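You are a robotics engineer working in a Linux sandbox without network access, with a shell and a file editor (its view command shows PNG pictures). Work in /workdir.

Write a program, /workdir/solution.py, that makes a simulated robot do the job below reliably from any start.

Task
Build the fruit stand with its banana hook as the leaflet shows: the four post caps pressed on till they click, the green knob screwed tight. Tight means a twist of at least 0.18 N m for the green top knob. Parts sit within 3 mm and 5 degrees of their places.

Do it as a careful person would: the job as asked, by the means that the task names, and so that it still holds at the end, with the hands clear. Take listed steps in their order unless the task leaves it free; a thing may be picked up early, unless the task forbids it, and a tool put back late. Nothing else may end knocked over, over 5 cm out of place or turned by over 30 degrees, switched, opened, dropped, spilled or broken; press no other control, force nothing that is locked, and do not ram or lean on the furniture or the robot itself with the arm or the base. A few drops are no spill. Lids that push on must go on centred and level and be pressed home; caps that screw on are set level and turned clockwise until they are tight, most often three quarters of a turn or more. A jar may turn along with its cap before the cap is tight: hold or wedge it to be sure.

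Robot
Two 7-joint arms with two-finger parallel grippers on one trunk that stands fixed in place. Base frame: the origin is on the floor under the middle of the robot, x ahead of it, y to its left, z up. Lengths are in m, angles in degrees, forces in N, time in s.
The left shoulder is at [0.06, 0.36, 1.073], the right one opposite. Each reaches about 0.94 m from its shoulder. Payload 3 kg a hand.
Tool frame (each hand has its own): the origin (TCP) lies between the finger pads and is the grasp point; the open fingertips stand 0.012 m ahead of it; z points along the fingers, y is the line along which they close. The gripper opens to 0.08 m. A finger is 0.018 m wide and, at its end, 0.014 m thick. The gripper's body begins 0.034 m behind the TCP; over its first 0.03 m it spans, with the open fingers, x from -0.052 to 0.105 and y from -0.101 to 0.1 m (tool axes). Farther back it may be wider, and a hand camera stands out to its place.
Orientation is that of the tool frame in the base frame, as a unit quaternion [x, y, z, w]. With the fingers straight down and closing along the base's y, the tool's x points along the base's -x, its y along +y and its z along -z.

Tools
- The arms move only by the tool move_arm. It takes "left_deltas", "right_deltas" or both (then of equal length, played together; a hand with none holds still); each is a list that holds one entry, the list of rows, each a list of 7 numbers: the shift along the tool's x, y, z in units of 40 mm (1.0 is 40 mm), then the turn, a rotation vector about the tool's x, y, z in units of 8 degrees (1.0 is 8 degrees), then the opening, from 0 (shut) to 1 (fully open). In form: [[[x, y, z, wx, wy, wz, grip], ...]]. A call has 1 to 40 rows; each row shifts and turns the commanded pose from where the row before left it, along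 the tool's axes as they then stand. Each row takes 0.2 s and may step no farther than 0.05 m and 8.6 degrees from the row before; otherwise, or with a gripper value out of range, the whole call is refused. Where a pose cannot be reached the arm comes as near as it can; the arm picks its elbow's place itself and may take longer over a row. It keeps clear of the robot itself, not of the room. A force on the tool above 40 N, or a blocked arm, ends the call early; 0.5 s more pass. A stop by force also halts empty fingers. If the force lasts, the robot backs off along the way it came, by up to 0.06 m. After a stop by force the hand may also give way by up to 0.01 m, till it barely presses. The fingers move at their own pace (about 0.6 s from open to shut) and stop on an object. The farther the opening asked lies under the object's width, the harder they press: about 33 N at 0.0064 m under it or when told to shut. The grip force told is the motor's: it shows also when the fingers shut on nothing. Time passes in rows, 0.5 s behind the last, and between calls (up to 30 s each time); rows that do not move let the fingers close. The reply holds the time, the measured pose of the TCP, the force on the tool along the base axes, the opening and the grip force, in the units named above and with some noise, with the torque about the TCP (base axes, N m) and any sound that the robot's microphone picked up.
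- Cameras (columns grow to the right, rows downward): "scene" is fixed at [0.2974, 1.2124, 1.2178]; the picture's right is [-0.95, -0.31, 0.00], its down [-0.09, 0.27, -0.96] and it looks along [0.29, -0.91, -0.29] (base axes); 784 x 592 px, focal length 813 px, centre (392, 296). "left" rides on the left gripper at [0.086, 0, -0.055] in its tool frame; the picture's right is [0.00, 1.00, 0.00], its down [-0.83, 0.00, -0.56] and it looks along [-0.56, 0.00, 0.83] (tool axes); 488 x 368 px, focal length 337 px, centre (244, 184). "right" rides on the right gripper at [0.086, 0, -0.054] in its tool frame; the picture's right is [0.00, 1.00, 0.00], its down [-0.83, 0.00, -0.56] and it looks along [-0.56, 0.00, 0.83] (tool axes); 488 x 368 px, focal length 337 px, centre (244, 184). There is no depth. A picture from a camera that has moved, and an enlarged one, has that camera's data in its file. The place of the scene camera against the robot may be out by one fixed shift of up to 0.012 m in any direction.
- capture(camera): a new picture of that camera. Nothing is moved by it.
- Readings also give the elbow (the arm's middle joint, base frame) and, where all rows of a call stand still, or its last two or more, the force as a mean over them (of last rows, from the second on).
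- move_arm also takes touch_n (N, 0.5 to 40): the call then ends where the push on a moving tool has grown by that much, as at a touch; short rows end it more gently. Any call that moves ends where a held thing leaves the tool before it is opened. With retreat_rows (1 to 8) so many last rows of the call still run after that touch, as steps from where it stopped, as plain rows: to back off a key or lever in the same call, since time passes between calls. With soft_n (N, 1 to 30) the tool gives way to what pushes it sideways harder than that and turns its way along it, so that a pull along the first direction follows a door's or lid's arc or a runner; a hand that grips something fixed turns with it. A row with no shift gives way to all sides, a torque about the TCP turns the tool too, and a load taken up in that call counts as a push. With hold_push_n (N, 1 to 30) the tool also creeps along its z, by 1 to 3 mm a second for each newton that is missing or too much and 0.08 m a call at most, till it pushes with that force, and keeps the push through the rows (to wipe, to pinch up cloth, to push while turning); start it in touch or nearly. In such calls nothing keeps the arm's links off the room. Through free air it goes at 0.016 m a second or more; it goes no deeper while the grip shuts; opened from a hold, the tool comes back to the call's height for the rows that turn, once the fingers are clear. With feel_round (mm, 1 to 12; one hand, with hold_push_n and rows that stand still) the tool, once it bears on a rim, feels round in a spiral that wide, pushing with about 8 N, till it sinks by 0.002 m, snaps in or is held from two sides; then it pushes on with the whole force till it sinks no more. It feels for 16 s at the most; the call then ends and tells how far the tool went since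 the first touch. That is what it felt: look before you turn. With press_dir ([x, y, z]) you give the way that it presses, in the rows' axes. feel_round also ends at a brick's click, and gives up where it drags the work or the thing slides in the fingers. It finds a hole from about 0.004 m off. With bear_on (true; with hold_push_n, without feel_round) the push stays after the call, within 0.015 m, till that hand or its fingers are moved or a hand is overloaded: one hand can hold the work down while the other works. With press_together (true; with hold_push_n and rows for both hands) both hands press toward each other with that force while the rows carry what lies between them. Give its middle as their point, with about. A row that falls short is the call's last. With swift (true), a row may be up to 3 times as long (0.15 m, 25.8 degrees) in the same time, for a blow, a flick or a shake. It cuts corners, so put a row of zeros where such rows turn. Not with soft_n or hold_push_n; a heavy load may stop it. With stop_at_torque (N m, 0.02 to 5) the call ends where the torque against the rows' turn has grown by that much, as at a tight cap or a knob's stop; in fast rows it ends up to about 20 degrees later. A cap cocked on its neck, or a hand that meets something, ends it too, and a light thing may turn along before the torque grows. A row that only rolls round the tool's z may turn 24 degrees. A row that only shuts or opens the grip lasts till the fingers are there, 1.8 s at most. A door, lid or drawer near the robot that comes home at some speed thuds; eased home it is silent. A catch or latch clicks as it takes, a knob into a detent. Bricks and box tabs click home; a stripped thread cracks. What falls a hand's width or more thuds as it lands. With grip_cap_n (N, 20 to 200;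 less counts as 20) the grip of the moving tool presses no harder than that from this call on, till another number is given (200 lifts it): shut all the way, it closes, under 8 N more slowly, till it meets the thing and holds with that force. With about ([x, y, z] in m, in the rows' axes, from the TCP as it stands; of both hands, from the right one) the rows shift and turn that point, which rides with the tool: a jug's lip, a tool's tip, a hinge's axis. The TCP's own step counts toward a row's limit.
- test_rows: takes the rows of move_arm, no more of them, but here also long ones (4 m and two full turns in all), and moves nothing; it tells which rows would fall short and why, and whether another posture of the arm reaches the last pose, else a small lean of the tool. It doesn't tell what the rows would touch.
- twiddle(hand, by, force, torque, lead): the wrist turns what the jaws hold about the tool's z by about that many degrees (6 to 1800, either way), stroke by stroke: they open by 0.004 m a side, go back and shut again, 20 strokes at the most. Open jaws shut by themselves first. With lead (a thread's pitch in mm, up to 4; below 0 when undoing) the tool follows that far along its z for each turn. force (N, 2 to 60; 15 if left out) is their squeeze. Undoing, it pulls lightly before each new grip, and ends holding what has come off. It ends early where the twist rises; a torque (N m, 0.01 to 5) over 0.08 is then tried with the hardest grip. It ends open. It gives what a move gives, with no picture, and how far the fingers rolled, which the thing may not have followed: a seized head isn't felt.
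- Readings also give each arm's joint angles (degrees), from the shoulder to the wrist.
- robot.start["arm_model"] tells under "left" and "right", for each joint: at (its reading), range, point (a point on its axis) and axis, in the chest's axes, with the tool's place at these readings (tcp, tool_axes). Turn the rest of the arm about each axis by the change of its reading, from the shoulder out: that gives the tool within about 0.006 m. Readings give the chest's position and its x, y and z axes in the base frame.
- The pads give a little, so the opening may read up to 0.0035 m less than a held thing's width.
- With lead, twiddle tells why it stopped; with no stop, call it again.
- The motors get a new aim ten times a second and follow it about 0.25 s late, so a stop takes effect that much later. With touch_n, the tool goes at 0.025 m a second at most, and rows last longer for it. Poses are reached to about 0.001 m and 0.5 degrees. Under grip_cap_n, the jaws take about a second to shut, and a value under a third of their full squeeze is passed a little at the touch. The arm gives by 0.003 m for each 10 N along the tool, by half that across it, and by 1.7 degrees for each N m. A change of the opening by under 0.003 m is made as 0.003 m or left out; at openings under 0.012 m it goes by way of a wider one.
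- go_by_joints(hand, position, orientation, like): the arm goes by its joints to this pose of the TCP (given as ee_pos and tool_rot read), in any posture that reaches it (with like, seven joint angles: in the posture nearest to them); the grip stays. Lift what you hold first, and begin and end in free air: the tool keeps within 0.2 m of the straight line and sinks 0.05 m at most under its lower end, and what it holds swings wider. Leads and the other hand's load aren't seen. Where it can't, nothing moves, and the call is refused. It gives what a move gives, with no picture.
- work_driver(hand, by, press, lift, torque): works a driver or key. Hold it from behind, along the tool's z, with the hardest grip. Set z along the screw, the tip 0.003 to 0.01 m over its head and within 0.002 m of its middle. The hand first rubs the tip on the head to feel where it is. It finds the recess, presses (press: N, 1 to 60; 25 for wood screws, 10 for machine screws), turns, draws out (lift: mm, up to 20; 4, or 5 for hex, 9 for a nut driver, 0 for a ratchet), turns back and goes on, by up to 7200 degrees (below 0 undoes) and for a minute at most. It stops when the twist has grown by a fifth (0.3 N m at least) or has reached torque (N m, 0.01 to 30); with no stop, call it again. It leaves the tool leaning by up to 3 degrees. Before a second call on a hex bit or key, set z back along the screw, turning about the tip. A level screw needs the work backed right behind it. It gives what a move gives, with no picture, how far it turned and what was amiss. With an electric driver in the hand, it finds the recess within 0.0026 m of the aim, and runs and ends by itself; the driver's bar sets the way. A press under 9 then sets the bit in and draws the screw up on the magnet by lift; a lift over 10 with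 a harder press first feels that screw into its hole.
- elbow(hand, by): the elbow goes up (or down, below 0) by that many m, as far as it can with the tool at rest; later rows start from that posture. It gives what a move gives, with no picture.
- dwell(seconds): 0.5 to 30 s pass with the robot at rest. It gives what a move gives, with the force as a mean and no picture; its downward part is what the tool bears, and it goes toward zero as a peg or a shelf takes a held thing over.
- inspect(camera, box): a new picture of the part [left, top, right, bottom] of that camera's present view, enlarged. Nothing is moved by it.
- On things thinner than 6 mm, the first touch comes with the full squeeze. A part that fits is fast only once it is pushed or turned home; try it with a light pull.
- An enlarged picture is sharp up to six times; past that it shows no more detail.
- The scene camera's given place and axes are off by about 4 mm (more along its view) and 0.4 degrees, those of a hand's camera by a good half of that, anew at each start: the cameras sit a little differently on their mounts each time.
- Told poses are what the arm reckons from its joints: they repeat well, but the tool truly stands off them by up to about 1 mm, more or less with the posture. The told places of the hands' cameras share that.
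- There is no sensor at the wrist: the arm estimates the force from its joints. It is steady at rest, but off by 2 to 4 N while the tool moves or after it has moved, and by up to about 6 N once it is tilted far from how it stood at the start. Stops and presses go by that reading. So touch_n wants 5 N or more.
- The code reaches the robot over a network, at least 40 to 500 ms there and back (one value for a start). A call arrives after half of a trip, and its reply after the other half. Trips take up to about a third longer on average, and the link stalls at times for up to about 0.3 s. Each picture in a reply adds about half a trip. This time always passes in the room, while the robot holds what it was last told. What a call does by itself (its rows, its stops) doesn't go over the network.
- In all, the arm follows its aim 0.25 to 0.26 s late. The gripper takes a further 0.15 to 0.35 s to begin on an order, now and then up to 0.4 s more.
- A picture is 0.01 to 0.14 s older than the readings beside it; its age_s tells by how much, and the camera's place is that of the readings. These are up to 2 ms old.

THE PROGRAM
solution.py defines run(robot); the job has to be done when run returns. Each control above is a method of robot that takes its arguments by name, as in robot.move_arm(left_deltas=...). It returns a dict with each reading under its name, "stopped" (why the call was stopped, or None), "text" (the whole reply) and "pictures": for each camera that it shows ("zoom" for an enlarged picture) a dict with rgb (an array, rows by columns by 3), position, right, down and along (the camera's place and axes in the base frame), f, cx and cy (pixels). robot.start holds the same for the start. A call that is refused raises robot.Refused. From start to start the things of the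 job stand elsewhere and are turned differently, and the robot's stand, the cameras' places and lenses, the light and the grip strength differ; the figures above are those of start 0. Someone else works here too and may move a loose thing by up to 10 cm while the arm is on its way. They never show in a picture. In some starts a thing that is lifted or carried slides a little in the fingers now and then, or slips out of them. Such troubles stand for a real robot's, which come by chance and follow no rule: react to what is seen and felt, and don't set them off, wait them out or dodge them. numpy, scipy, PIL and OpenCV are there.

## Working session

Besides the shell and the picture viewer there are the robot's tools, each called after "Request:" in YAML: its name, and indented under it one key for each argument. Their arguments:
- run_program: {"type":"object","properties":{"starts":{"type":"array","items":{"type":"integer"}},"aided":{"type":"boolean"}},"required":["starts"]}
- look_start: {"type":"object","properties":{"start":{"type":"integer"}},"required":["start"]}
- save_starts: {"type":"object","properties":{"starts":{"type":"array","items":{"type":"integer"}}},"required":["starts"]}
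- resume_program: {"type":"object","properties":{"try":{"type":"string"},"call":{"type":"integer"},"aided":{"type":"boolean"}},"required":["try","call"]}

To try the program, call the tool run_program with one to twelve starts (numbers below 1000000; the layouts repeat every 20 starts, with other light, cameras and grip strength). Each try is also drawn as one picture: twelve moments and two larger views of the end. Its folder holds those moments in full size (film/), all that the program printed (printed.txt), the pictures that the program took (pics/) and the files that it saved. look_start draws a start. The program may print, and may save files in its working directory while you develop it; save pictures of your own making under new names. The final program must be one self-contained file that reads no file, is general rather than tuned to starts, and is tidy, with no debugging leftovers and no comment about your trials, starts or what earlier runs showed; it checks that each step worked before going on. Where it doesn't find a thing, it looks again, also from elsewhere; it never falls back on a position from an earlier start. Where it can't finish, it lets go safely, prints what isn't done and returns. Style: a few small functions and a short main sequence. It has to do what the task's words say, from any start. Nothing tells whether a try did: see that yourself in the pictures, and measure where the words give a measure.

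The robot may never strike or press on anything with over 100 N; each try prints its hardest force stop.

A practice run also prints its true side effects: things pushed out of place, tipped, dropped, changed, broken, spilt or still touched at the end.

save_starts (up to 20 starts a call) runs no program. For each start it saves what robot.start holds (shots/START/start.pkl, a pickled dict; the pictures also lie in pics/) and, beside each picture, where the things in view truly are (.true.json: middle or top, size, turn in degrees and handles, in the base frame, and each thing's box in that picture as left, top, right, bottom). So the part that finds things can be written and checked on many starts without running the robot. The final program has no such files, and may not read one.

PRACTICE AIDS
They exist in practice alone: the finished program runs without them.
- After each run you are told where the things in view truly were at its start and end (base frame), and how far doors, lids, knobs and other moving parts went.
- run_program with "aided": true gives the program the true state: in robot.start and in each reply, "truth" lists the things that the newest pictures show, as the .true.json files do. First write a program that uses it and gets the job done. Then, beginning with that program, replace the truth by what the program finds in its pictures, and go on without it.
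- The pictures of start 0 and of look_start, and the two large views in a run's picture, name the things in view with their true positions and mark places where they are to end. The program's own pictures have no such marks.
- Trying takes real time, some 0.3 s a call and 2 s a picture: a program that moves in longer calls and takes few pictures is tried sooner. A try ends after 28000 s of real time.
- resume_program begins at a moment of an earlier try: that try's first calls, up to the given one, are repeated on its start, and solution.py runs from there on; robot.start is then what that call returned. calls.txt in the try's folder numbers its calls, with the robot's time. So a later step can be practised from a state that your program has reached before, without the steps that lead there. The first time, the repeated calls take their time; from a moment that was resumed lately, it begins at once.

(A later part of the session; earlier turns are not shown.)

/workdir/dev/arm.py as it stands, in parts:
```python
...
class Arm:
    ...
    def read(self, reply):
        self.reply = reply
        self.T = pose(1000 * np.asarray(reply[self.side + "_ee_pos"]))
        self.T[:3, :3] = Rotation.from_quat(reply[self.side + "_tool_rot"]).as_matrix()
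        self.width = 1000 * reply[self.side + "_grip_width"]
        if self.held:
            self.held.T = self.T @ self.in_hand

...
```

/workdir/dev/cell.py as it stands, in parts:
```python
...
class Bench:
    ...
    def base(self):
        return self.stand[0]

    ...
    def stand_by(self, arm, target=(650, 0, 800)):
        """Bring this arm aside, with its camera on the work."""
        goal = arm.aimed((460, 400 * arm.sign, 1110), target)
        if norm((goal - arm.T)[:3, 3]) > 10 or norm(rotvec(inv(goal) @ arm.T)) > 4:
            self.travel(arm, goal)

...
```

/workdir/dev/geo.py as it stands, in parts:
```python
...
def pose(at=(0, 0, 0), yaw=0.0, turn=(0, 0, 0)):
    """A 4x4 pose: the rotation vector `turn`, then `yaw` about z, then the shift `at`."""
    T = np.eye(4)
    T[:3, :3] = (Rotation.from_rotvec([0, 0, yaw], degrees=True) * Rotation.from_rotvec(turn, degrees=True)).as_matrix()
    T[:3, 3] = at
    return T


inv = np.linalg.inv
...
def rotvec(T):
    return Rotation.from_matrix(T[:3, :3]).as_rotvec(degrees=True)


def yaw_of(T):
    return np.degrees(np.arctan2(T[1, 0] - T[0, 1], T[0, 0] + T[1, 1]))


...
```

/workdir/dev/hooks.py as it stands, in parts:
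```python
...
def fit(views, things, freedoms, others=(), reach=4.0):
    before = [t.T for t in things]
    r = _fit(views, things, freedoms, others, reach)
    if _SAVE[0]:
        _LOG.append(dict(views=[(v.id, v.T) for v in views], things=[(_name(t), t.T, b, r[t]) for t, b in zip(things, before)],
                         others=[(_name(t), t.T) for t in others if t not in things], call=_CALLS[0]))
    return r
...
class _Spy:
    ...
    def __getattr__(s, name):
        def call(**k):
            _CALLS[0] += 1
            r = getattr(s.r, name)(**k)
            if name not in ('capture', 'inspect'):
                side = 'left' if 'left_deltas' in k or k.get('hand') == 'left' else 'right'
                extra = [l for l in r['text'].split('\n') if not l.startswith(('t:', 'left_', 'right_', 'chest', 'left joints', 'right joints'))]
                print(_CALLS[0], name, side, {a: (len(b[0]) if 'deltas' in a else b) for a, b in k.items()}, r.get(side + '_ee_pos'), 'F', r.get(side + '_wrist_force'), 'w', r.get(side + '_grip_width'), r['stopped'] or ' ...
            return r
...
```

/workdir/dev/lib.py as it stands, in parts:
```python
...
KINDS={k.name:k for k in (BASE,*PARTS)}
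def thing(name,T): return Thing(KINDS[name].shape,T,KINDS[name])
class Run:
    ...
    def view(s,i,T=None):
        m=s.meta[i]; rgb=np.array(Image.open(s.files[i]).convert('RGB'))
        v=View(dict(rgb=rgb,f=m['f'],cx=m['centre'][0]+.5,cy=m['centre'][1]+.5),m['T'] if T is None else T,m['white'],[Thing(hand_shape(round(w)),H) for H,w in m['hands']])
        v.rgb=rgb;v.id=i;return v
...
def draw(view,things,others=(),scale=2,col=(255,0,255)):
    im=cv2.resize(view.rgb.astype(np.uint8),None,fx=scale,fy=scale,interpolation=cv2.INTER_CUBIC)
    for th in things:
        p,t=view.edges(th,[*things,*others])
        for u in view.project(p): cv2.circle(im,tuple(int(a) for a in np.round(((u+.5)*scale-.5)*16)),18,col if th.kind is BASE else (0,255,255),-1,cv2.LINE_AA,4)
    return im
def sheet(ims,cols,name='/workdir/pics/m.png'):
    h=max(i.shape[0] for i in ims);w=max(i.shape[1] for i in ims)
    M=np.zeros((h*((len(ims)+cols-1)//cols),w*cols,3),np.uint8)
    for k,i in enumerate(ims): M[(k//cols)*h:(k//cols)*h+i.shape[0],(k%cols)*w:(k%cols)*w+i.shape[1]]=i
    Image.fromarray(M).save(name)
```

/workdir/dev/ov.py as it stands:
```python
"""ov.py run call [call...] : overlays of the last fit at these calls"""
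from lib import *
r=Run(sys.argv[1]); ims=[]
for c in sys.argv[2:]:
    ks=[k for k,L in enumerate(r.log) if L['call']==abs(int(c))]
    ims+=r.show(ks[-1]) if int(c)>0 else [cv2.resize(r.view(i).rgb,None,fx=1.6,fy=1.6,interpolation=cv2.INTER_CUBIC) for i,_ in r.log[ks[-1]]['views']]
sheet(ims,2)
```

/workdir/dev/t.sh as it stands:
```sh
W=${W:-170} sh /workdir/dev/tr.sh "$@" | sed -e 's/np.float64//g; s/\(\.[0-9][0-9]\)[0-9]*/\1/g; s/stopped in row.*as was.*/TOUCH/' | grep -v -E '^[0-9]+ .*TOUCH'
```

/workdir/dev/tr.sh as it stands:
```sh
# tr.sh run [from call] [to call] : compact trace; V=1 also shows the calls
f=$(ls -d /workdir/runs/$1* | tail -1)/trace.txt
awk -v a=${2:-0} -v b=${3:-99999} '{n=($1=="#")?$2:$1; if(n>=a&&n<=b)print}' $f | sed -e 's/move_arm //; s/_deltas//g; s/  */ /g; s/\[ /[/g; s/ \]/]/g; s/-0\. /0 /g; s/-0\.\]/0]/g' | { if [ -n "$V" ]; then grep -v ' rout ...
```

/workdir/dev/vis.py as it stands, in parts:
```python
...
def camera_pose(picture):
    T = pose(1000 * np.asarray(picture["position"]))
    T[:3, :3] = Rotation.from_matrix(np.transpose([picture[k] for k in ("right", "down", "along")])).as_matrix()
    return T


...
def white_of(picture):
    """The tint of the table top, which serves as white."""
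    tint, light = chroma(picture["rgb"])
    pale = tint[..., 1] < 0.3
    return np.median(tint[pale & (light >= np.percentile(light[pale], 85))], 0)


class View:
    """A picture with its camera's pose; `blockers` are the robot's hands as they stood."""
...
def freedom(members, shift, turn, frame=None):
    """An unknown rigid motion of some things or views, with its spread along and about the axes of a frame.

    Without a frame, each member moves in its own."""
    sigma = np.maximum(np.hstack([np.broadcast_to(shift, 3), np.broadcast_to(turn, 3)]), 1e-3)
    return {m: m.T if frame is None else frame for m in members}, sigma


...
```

View /workdir/pics/m.png

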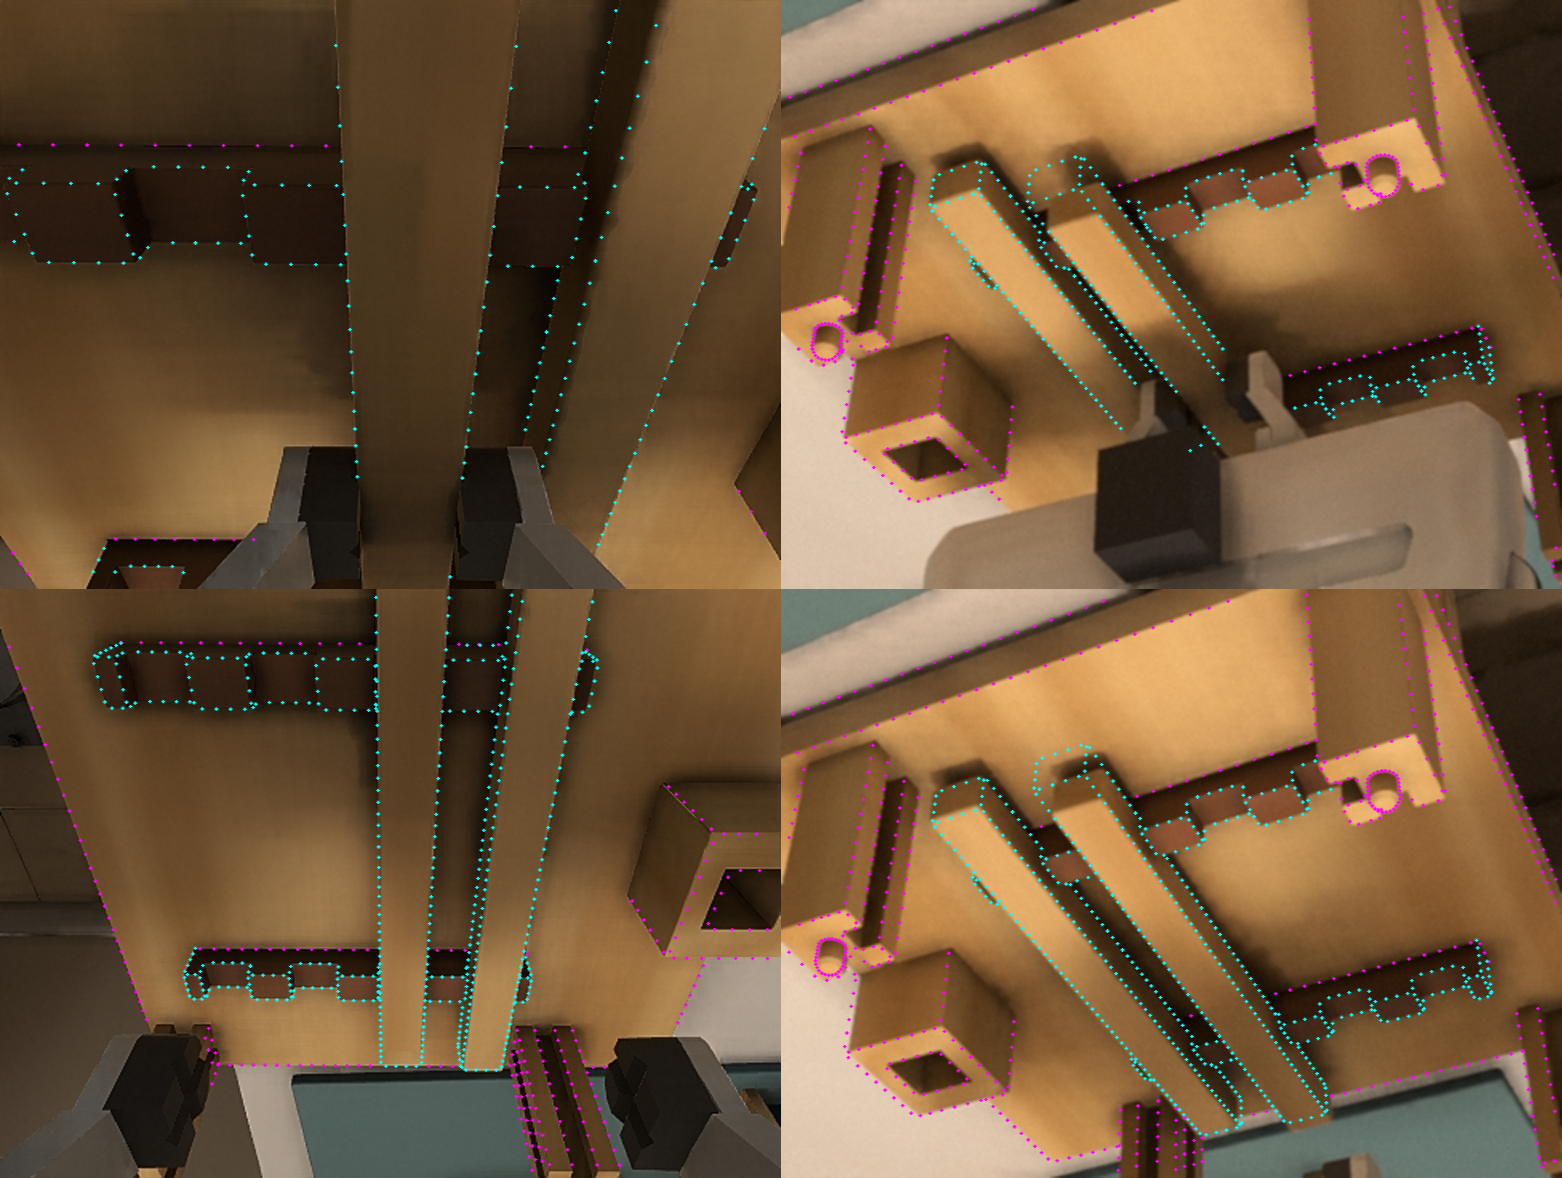

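```bash
cd /workdir; cat > dev/slips.py <<'E'
import glob,re,sys,numpy as np
for d in sorted(glob.glob(f'/workdir/runs/{sys.argv[1]}*')):
    fresh=False;n=0
    for l in open(d+'/trace.txt'):
        if re.match(r'# \d+ plan',l): fresh=True; n+=1
        if 'left the tool' in l and l[0]=='#': print(d[-8:],l[:40].strip(),'LEFT THE TOOL')
        m=re.match(r'# (\d+) measure (.*) part \[(.*?)\] \[(.*?)\].*share ([\d.]+)',l)
        if m:
            s=np.array(m[3].split(),float); r=np.array(m[4].split(),float)
            if np.abs(s).max()>1.8 or np.abs(r).max()>1.2 or float(m[5])<0.45:
                if not (m[2]=='hook arm' and not fresh): print(d[-8:],m[1],m[2],'first' if fresh else '     ',s.round(1),r.round(1),m[5])
            fresh=False
    print(d[-8:],'picks',n)
E
python3 dev/slips.py 018 | awk '!($1=="start107" && $2>336) && !($1=="start106" && $2>248)' | sed -e 's/  */ /g'
```

```text
start103 212 slat first [ 1.1 0. -2. ] [ 0. -0. 0.1] 0.88
start103 269 end board first [ 2.1 -0. 0.6] [ 0. 0.1 -0.1] 0.66
start103 316 long board [-1.5 0.4 0.2] [-0. -1.4 0.4] 0.54
start103 356 long board first [ 2.7 0. -0.7] [ 0. -0.5 0.1] 0.98
start103 362 long board [ 2. 0. -0.3] [-0. -0.3 -0.1] 0.93
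start103 367 long board [-8.2 0. 2.3] [ 0. 16.5 0.1] 0.89
start103 370 long board [ 0.6 0. -2.2] [-0. 0.1 0. ] 0.89
start103 397 cap [0.1 0. 0. ] [-0. -1.5 -0. ] 0.9
start103 475 cap first [ 0. 2.9 -0.4] [5.3 0. 0. ] 0.92
start103 478 cap [ 0. -0.4 -0.2] [-1.8 -0. -0. ] 0.95
start103 608 knob first [ 1.5 -0. 0.8] [ 0. -1.2 0. ] 0.92
start103 picks 21
start104 239 end board first [-0.8 -0. 2.1] [ 0. 0.1 -0.2] 0.96
start104 266 end board first [0.2 0. 3.1] [ 0. -0.4 -0.2] 0.59
start104 320 long board first [ 2.2 -0. 1.6] [ 0. -0.2 0.1] 0.98
start104 347 long board first [ 3.7 -0. 1.3] [ 0. -0.2 0.2] 0.83
start104 374 long board first [-0.1 -0.3 2.1] [-0. -0.3 0.2] 0.97
start104 404 cap [-0. 0.3 -0.4] [ 2.1 0. -0. ] 0.94
start104 429 cap first [0. 1.1 0.4] [3.2 0. 0. ] 0.95
start104 432 cap [ 0. -0.8 0. ] [-3.2 0. 0. ] 0.94
start104 435 cap [-0. 1. -0.1] [ 3.8 -0. -0. ] 0.92
start104 520 cap [-0. 0.2 -0.3] [ 1.7 -0. -0. ] 0.85
start104 636 knob [2.8 1.3 0.4] [0.3 1.4 0.1] 0.89
start104 picks 20
start105 131 slat first [ 2. -0. 0.5] [-0. -0.4 0.2] 0.8
start105 212 slat first [ 2. 0. -0.1] [0. 0. 0.1] 0.88
start105 356 long board first [ 2.9 0. -0.8] [0. 0. 0.1] 0.67
start105 359 long board [ 2.6 0. -1. ] [-0. -1. 0.1] 0.89
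start105 365 long board [ 0.7 0. -0.3] [ 0. 2.4 -0. ] 0.89
start105 369 long board [-1.8 0. 0.3] [ 0. 0.5 -0.1] 0.83
start105 375 long board [-1.9 0. 1. ] [ 0. 0.4 -0. ] 0.81
start105 381 long board [ 2.5 0. -0. ] [-0. -0.5 0. ] 0.93
start105 402 cap first [ 1.5 -0. 2.1] [-0. -0.5 -0. ] 0.94
start105 429 cap first [ 0.9 -0. 2.1] [ 0. -0.7 -0. ] 0.94
start105 459 cap [ 0. 0.5 -0.3] [ 2.8 -0. 0. ] 0.88
start105 483 cap first [0. 0.6 0.7] [1.7 0. 0. ] 0.93
start105 562 knob first [ 2.7 -0. 0.9] [ 0. -2.8 -0. ] 0.92
start105 574 knob [-8.3 2.1 -0.6] [-0.1 0.3 -0. ] 0.84
start105 picks 20
start106 158 slat first [-10.3 -0. -0.7] [ 0. -0.4 0.1] 0.69
start106 161 slat [-0.7 -0. 0.3] [ 0. 0.1 -0. ] 0.42
start106 170 slat [ 0.4 -0.8 0.4] [-0. -1.1 -0.2] 0.3
start107 273 end board first [ 2.2 -0. 0.4] [ 0. 0.2 -0.4] 0.75
start107 303 end board first [ 1.8 -0. -0.5] [ 0.1 0. -0.4] 0.83
start107 330 long board first [-0.5 -0. 2.6] [-0. -0.4 0. ] 0.71
start108 131 slat first [2.7 0. 1.8] [ 0. -0.2 0.2] 0.81
start108 185 slat first [ 2.1 -0. 1.1] [ 0. -0.4 0.1] 0.71
start108 212 slat first [ 2.2 -0. -0.2] [0. 0.1 0.1] 0.89
start108 322 cap first [-0.6 -0. 0.7] [ 0. 3.4 -0. ] 0.95
start108 349 cap first [ 0.7 -0. 1.9] [-0. -0. -0.] 0.94
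start108 376 cap first [ 0.3 -0. -0.5] [ 0. 2.3 -0. ] 0.85
start108 379 cap [-1.1 -0. 0.9] [ 0. -1.6 -0. ] 0.93
start108 382 cap [-0.4 -0. 0.2] [-0. 1.6 -0. ] 0.88
start108 458 hook arm first [-0.4 -0. 2.1] [ 0. 0.1 -0. ] 0.96
start108 picks 19
start109 248 end board [-0.1 0. 0.4] [ 0. 0. -0.] 0.39
start109 333 long board first [ 2.6 -0. -0.3] [ 0. -0.2 -0. ] 0.96
start109 339 long board [ 2. -0. -0.4] [-0. 0. -0.] 0.94
start109 345 long board [ 2.4 0.1 -4.3] [-0. 0.6 0.4] 0.36
start109 360 cap first [-0.9 -0. 2.7] [-0. 6. 0.] 0.86
start109 363 cap [ 1.3 -0. -0.7] [-0. -4. -0.] 0.83
start109 390 cap first [ 0.1 -0. 1.9] [-0. 0.1 -0. ] 0.94
start109 393 cap [ 0.6 -0. -0.2] [ 0. -4. 0.] 0.95
start109 447 cap first [-0. 1. 0.1] [ 1.9 -0. -0. ] 0.94
start109 537 knob [ 1.2 -0.3 -2.6] [0.3 0.1 0.1] 0.86
start109 picks 20
start110 352 long board [ 1.7 0.6 -3.6] [ 0. 0.4 -0.1] 0.64
start110 367 cap first [1.9 0. 1.1] [ 0. -1.6 0. ] 0.95
start110 370 cap [ 0.3 0. -0.2] [-0. -1.9 0. ] 0.92
start110 424 cap [-0. -0.5 -0.1] [-1.2 0. 0. ] 0.95
start110 539 knob [-1.6 2. -0.9] [-0.2 0.3 -0.1] 0.86
start110 picks 20
```

```bash
cd /workdir/dev; python3 ov.py 018_start107 347 350
```

```text
(no output)
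```

View /workdir/pics/m.png

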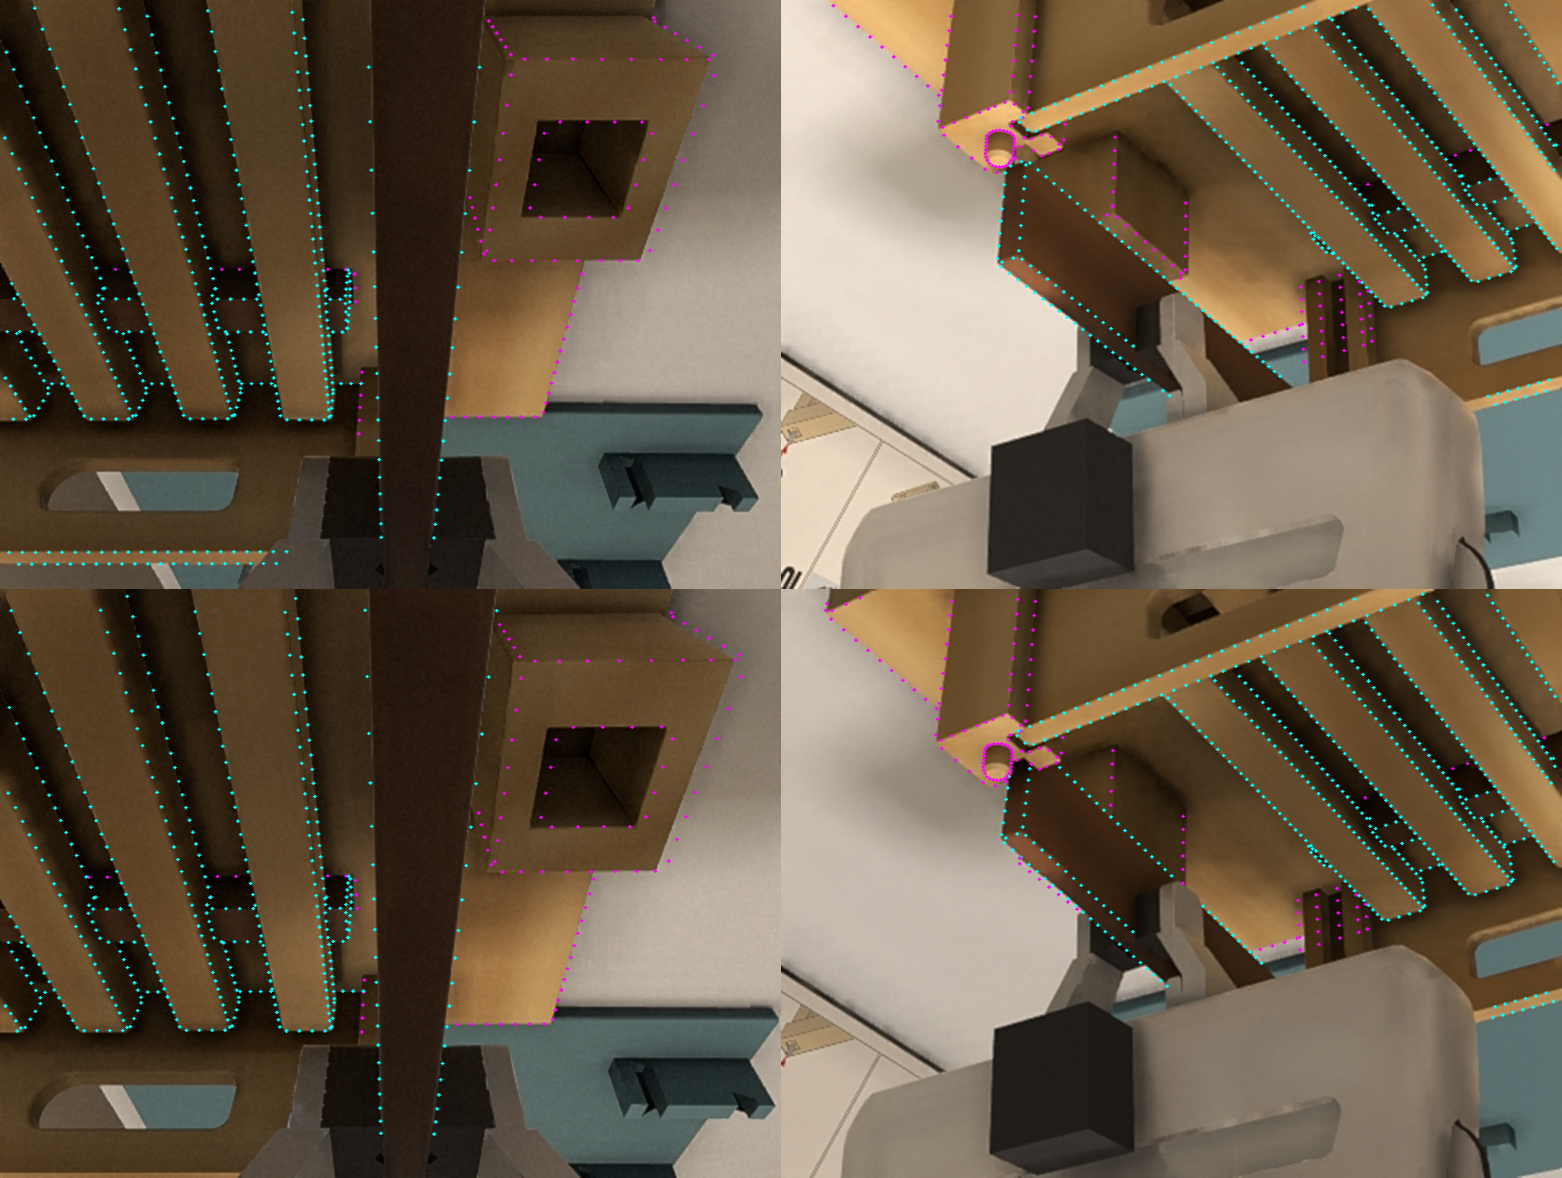

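```bash
cd /workdir
python3 - <<'E'
s=open('dev/hooks.py').read()
s=s.replace("'w', r.get(side + '_grip_width'),","'w', r.get(side + '_grip_width'), 'E', r.get(side + '_elbow'), 'J', r.get(side + '_joint angles'),")
open('dev/hooks.py','w').write(s)
E
cat > dev/refit.py <<'E'
"""refit.py run call... : redo a logged measure fit with other freedoms"""
from lib import *
r=Run(sys.argv[1]); ims=[]
PLAY={'bearer':(.5,.3,0,0,0,.2),'slat':(.7,.5,0,0,0,.3),'end board':(.7,.3,0,.5,0,.2),'long board':(.7,.3,0,.5,0,.2),'cap':(.2,.2,.2,0,0,0)}
for c in sys.argv[2:]:
    L=[L for L in r.log if L['call']==int(c)][-1]
    views=[r.view(i) for i,T in L['views']]
    th=[thing(n,T) for n,T,b,s in L['things']]; ot=[thing(n,T) for n,T in L['others'] if n in KINDS]
    part,stand=th[0],th[1:]; base=stand[0]; rel=inv(base.T)@part.T
    H=r.meta[L['views'][0][0]]; H=H['hands'][H['side']=='right'][0]
    for reach in (4,2,2,2):
        fr=[freedom([part],(2,.1,2),(0,1,.2),H),freedom(stand,(reach/2,reach/2,0),(0,0,reach/4),base.T),freedom(views[:1],.7,.1),freedom(views[1:],1,.15)]
        fr+=[freedom([t],PLAY[t.kind.name][:3],PLAY[t.kind.name][3:]) for t in stand if t.kind.name in PLAY]
        t0=time.time(); sh=fit(views,th,fr,ot,reach)
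        D=inv(base.T)@part.T
        print(c,reach,'part in base moved',(D-rel)[:3,3],round(yaw_of(D)-yaw_of(rel),2),'share',round(sh[part],2),round(sh[base],2),'was',round(L['things'][1][3],2),round(time.time()-t0,2))
    ims+=[draw(v,th,ot,1.6) for v in views]
sheet(ims,2)
E
cd dev; python3 refit.py 018_start107 333 347 | sed -e 's/  */ /g'; python3 refit.py 018_start105 359 375| sed -e 's/  */ /g'; python3 refit.py 018_start103 359| sed -e 's/  */ /g';  sh t.sh 018_start103 356 378
```

```text
333 4 part in base moved [ 1.64 0.84 -0.95] -0.37 share 0.67 0.95 was 0.54 0.13
333 2 part in base moved [ 1.84 0.8 -1. ] -0.48 share 0.67 0.97 was 0.54 0.12
333 2 part in base moved [ 1.94 0.87 -1.05] -0.51 share 0.67 0.96 was 0.54 0.12
333 2 part in base moved [ 2.04 0.86 -1.18] -0.55 share 0.67 0.96 was 0.54 0.11
347 4 part in base moved [ 1.61 0.74 -0.9 ] -0.43 share 0.67 0.88 was 0.47 0.13
347 2 part in base moved [ 1.75 0.69 -0.88] -0.53 share 0.67 0.94 was 0.47 0.12
347 2 part in base moved [ 1.82 0.69 -0.9 ] -0.57 share 0.67 0.94 was 0.47 0.12
347 2 part in base moved [ 1.86 0.7 -0.91] -0.6 share 0.67 0.95 was 0.47 0.13
359 4 part in base moved [-0.35 -0.57 0.44] 0.02 share 0.89 0.82 was 0.81 0.14
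359 2 part in base moved [-0.28 -0.54 0.36] 0.01 share 0.89 0.82 was 0.81 0.14
359 2 part in base moved [-0.22 -0.47 0.27] -0.01 share 0.89 0.83 was 0.81 0.14
359 2 part in base moved [-0.17 -0.44 0.24] -0.03 share 0.89 0.83 was 0.81 0.14
375 4 part in base moved [-0.4 -0.82 0.47] -0.01 share 0.81 0.83 was 0.81 0.15
375 2 part in base moved [-0.34 -0.95 0.27] -0.03 share 0.81 0.82 was 0.81 0.15
375 2 part in base moved [-0.28 -0.72 0.17] -0.03 share 0.68 0.82 was 0.81 0.14
375 2 part in base moved [-0.24 -0.84 0.11] -0.04 share 0.82 0.82 was 0.81 0.15
359 4 part in base moved [-0.2 -0.49 0.15] 0.01 share 0.94 0.89 was 0.88 0.15
359 2 part in base moved [-0.13 -0.61 0.14] -0.02 share 0.94 0.88 was 0.88 0.14
359 2 part in base moved [-0.08 -0.65 0.12] -0.04 share 0.94 0.88 was 0.88 0.14
359 2 part in base moved [-0.05 -0.7 0.12] -0.06 share 0.94 0.88 was 0.88 0.14
# 356 measure long board part [2.69 0.03 -0.73] [0. -0.52 0.11] base [0.59 1.08 0] [0.] share 0.98 0.81 cam [-0.05 1.04 0.35]
357 left {'left': 7} [0.53, -0.00, 0.86] F [2.2, -1.5, -0.6] w 0.00 hardest press of base, trunk or arm so far: 64 N stops so far: 6
# 359 measure long board part [0.81 0.02 -0.24] [0. -0.31 0.04] base [0.1 0.36 0] [-0.04] share 0.94 0.88 cam [-0.11 0.27 0.33]
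# 359 lined [0.6 0.3 38.92] [0.16 -0.5 0.12] aim 0.54
360 left {'left': 7, 'touch_n': 10} [0.53, -0.00, 0.85] F [0.2, -0.6, 5.4] w 0.00 hardest press of base, trunk or arm so far: 64 N stops so far: 6
# 362 measure long board part [1.97 0.02 -0.28] [0 -0.31 -0.07] base [-0.06 0.02 0] [0.05] share 0.93 0.87 cam [0.06 0 0.34]
# 362 entered long board ((1.80), (2.18)) None
# 363 set_in long board above 4.44 TOUCH
364 left {'left': 9} [0.53, -0.00, 0.86] F [1.1, 0.2, -1.0] w 0.00 hardest press of base, trunk or arm so far: 64 N stops so far: 6
365 left {'left': 3} [0.53, -0.00, 0.86] F [1.2, 0.7, -0.7] w 0.00 hardest press of base, trunk or arm so far: 64 N stops so far: 6
# 367 in_hand 14 [-7.31 -0.04 0.32] [0.03 16.72 -0.08] 0.35 0.91
# 367 measure long board part [-8.24 0.01 2.28] [0.01 16.48 0.09] base [-0.32 -0.44 0] [0.21] share 0.89 0.89 cam [-0.02 0.06 -0.22]
# 367 lined [-7.17 -0.38 40.65] [0.26 16.4 0.08] aim 11.72
368 left {'left': 4} [0.53, -0.00, 0.86] F [2.4, -0.8, -0.1] w 0.00 hardest press of base, trunk or arm so far: 64 N stops so far: 6
# 370 in_hand 14 [2.28 -0.15 -4.15] [0.01 0.05 -0.05] 0.89 0.89
# 370 measure long board part [0.58 0. -2.19] [-0.01 0.13 0.05] base [-0.17 -0.08 0] [-0.01] share 0.89 0.83 cam [-0.11 0.01 0.6]
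# 370 lined [0.55 -0.16 37.09] [0.03 0.27 -0.14] aim 0.75
371 left {'left': 18, 'touch_n': 10} [0.53, -0.00, 0.85] F [0.9, 3.5, 5.1] w 0.00 hardest press of base, trunk or arm so far: 64 N stops so far: 6
# 373 measure long board part [0.36 0 0.16] [0.01 -0.06 -0.05] base [0.14 -0.3 0] [-0.03] share 0.93 0.87 cam [0.02 -0.03 0.5]
# 373 entered long board ((1.61), (2.39)) None
374 left {'left': 9, 'touch_n': 10} [0.53, -0.00, 0.82] F [1.7, 5.4, 3.0] w 0.00 hardest press of base, trunk or arm so far: 64 N stops so far: 6
# 374 set_in long board above -0.48 None
375 left {'left': 1} [0.53, -0.00, 0.82] F [1.5, -0.5, -0.1] w 0.02 hardest press of base, trunk or arm so far: 64 N stops so far: 6
376 left {'left': 6} [0.53, -0.00, 0.85] F [1.9, -0.4, -2.0] w 0.02 hardest press of base, trunk or arm so far: 64 N stops so far: 6
377 left {'left': 3} [0.53, -0.00, 0.91] F [0.4, -3.6, 1.4] w 0.07 hardest press of base, trunk or arm so far: 64 N stops so far: 6
```

```bash
cd /workdir/dev; cat > t7.py <<'E'
from lib import *
def scene_fit(view, things):
    tries=[]
    for shift in itertools.product((0,-8,8,-16,16), repeat=2):
        v=copy.copy(view); v.T=view.T@pose((*shift,0))
        sh=fit([v],things,[freedom([v],(5,5,2),0.02)],reach=7)
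        tries.append((np.mean(list(sh.values())),v.T))
    return tries
for pat in sys.argv[1:]:
    r=Run(pat); start,states=pickle.load(open(r.dir+'/state.pkl','rb'))
    st=states[2]; things=[thing(n,T) for n,T in st['stand']+st['loose']]
    pic=start['pictures']['scene']; v=View(pic,camera_pose(pic),white_of(pic),[]); v.rgb=pic['rgb']
    t=time.time(); tries=scene_fit(v,things[:1]); T0=v.T
    tries.sort(key=lambda p:-p[0])
    print(pat,round(time.time()-t,1),[(round(s,2),(inv(T0)@T)[:2,3].round(1).tolist()) for s,T in tries[:12:2]])
    v.T=tries[0][1]
    for reach in (5,3): sh=fit([v],things,[freedom([v],5,0.3)],reach=reach)
    print('   ',(inv(T0)@v.T)[:3,3],rotvec(inv(T0)@v.T),np.round(list(sh.values()),1))
im=draw(v,things,[],2); sheet([im[250:1100,100:1400]],1)
E
python3 t7.py 018_start103 018_start104 018_start105 018_start106 018_start107 018_start108 | sed -e 's/np.float64//g; s/  */ /g'
```

```text
018_start103 0.5 [((0.78), [-4.3, 1.0]), ((0.77), [-4.3, 1.1]), ((0.76), [-4.3, 1.0]), ((0.43), [-12.9, -0.1]), ((0.42), [-12.9, 0.1]), ((0.34), [-4.0, 19.8])]
 [-5.19 3.83 4.83] [0.1 0.06 0.24] [0.8 0.8 0.9 0.9 0.7 0.7 0.6 0.9 0.7 0.7 0.9 0.7 0.6 0.4 0.8 0.9 0.8 0.8 0.5 0.8]
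018_start104 0.5 [((0.84), [-4.4, -0.9]), ((0.83), [-4.4, -0.9]), ((0.83), [-4.5, -1.0]), ((0.39), [3.0, -0.2]), ((0.38), [-13.2, -1.4]), ((0.36), [-13.3, -1.5])]
 [-3.89 0.73 -1.64] [ 0.1 -0.05 -0.1 ] [0.8 0.8 0.8 0.9 0.8 0.8 0.7 0.9 0.9 0.8 0.9 0.9 0.9 0.8 0.8 0.8 0.9 0.8 0.8 0.8]
018_start105 0.5 [((0.77), [1.4, 4.8]), ((0.76), [1.5, 4.7]), ((0.45), [-4.8, 3.1]), ((0.43), [12.5, 2.9]), ((0.41), [1.6, 10.8]), ((0.39), [12.5, 9.0])]
 [-2.91 1.25 -7.98] [-0.22 0.28 -0.3 ] [0.7 0.9 0.8 0.9 0.8 0.9 0.2 0.8 0.8 0.7 0.9 0.8 1. 0.7 0.7 0.5 0.7 1. 0.9 0.7]
018_start106 0.6 [((0.81), [3.2, 0.4]), ((0.8), [3.3, 0.3]), ((0.8), [3.3, 0.4]), ((0.4), [-4.5, 2.3]), ((0.39), [-4.4, 2.3]), ((0.36), [2.9, 17.8])]
 [ 4.07 -1.39 2.08] [-0.13 -0.05 -0.11] [0.8 1. 0.9 0.9 0.9 0.9 0.3 0.8 0.8 0.8 0.9 0.7 0.6 0.8 0.6 0.5 0.9 1. 0.8 0.8]
018_start107 0.5 [((0.8), [4.0, 1.0]), ((0.79), [4.0, 1.0]), ((0.78), [3.9, 1.1]), ((0.42), [12.9, -3.1]), ((0.39), [-4.9, -0.8]), ((0.34), [-11.3, 2.8])]
 [-0.22 -0.88 -3.48] [-0.1 0.27 -0.47] [0.8 0.9 0.9 0.8 0.7 0.8 0.7 0.9 0.6 0.6 0.9 0.9 0.7 0.7 0.8 0.7 0.9 0.8 0.7 0.2]
018_start108 0.5 [((0.73), [4.8, 7.9]), ((0.72), [4.7, 8.1]), ((0.72), [4.8, 8.0]), ((0.43), [-1.6, 14.5]), ((0.37), [-2.0, 5.8]), ((0.34), [18.2, -3.6])]
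 [-3.53 6.04 -9.74] [-0.13 0.52 -0.11] [0.7 0.9 0.9 0.9 0.9 0.9 0.4 0.6 0.7 0.6 0.7 0.8 0.6 0.7 0.7 0.7 0.8 0.7 0.6 0.6]
```

View /workdir/pics/m.png

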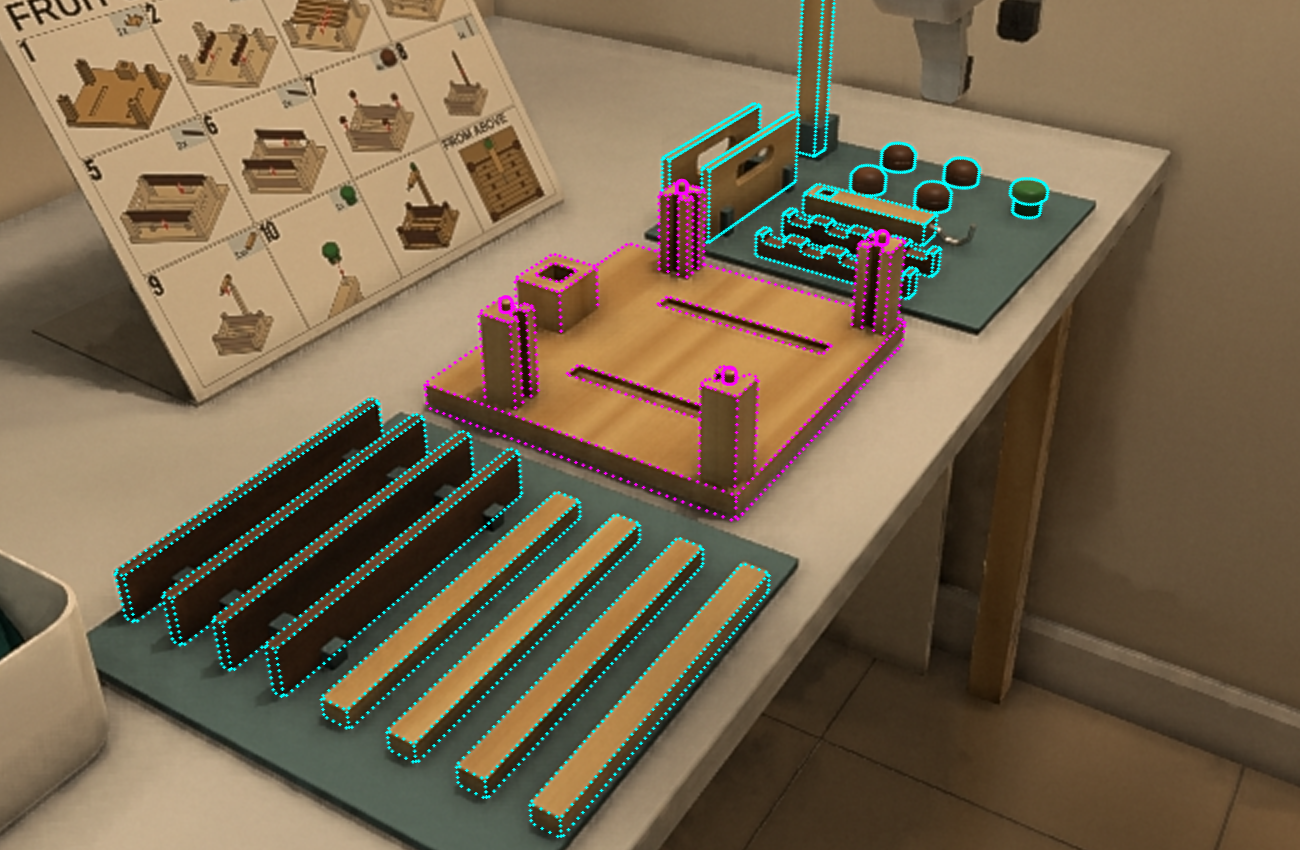

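```bash
cd /workdir; ls dev runs; wc -l dev/*.py
```

```text
dev:
arm.py
build.sh
cell.py
fake.py
geo.py
hooks.py
lib.py
m0.py
main.py
mont.py
ov.py
refit.py
shapes.py
slips.py
steps.py
t.sh
t1.py
t2.py
t3.py
t4.py
t5.py
t6.py
t7.py
tr.sh
tri.py
util.py
vis.py

runs:
002_start13
003_start0
004_start13
005_start16
006_start16
007_start19
008_start19
009_start19
010_start19
011_start0
012_start0
013_start0
014_start0
015_start0
016_start21
017_start100
017_start101
017_start102
018_start103
018_start104
018_start105
018_start106
018_start107
018_start108
018_start109
018_start110
  127 dev/arm.py
  122 dev/cell.py
   60 dev/fake.py
  159 dev/geo.py
   95 dev/hooks.py
   32 dev/lib.py
   24 dev/m0.py
   40 dev/main.py
    9 dev/mont.py
    7 dev/ov.py
   18 dev/refit.py
   72 dev/shapes.py
   13 dev/slips.py
  331 dev/steps.py
    8 dev/t1.py
   12 dev/t2.py
   28 dev/t3.py
   13 dev/t4.py
   11 dev/t5.py
   19 dev/t6.py
   19 dev/t7.py
   29 dev/tri.py
   96 dev/util.py
  212 dev/vis.py
 1556 total
```

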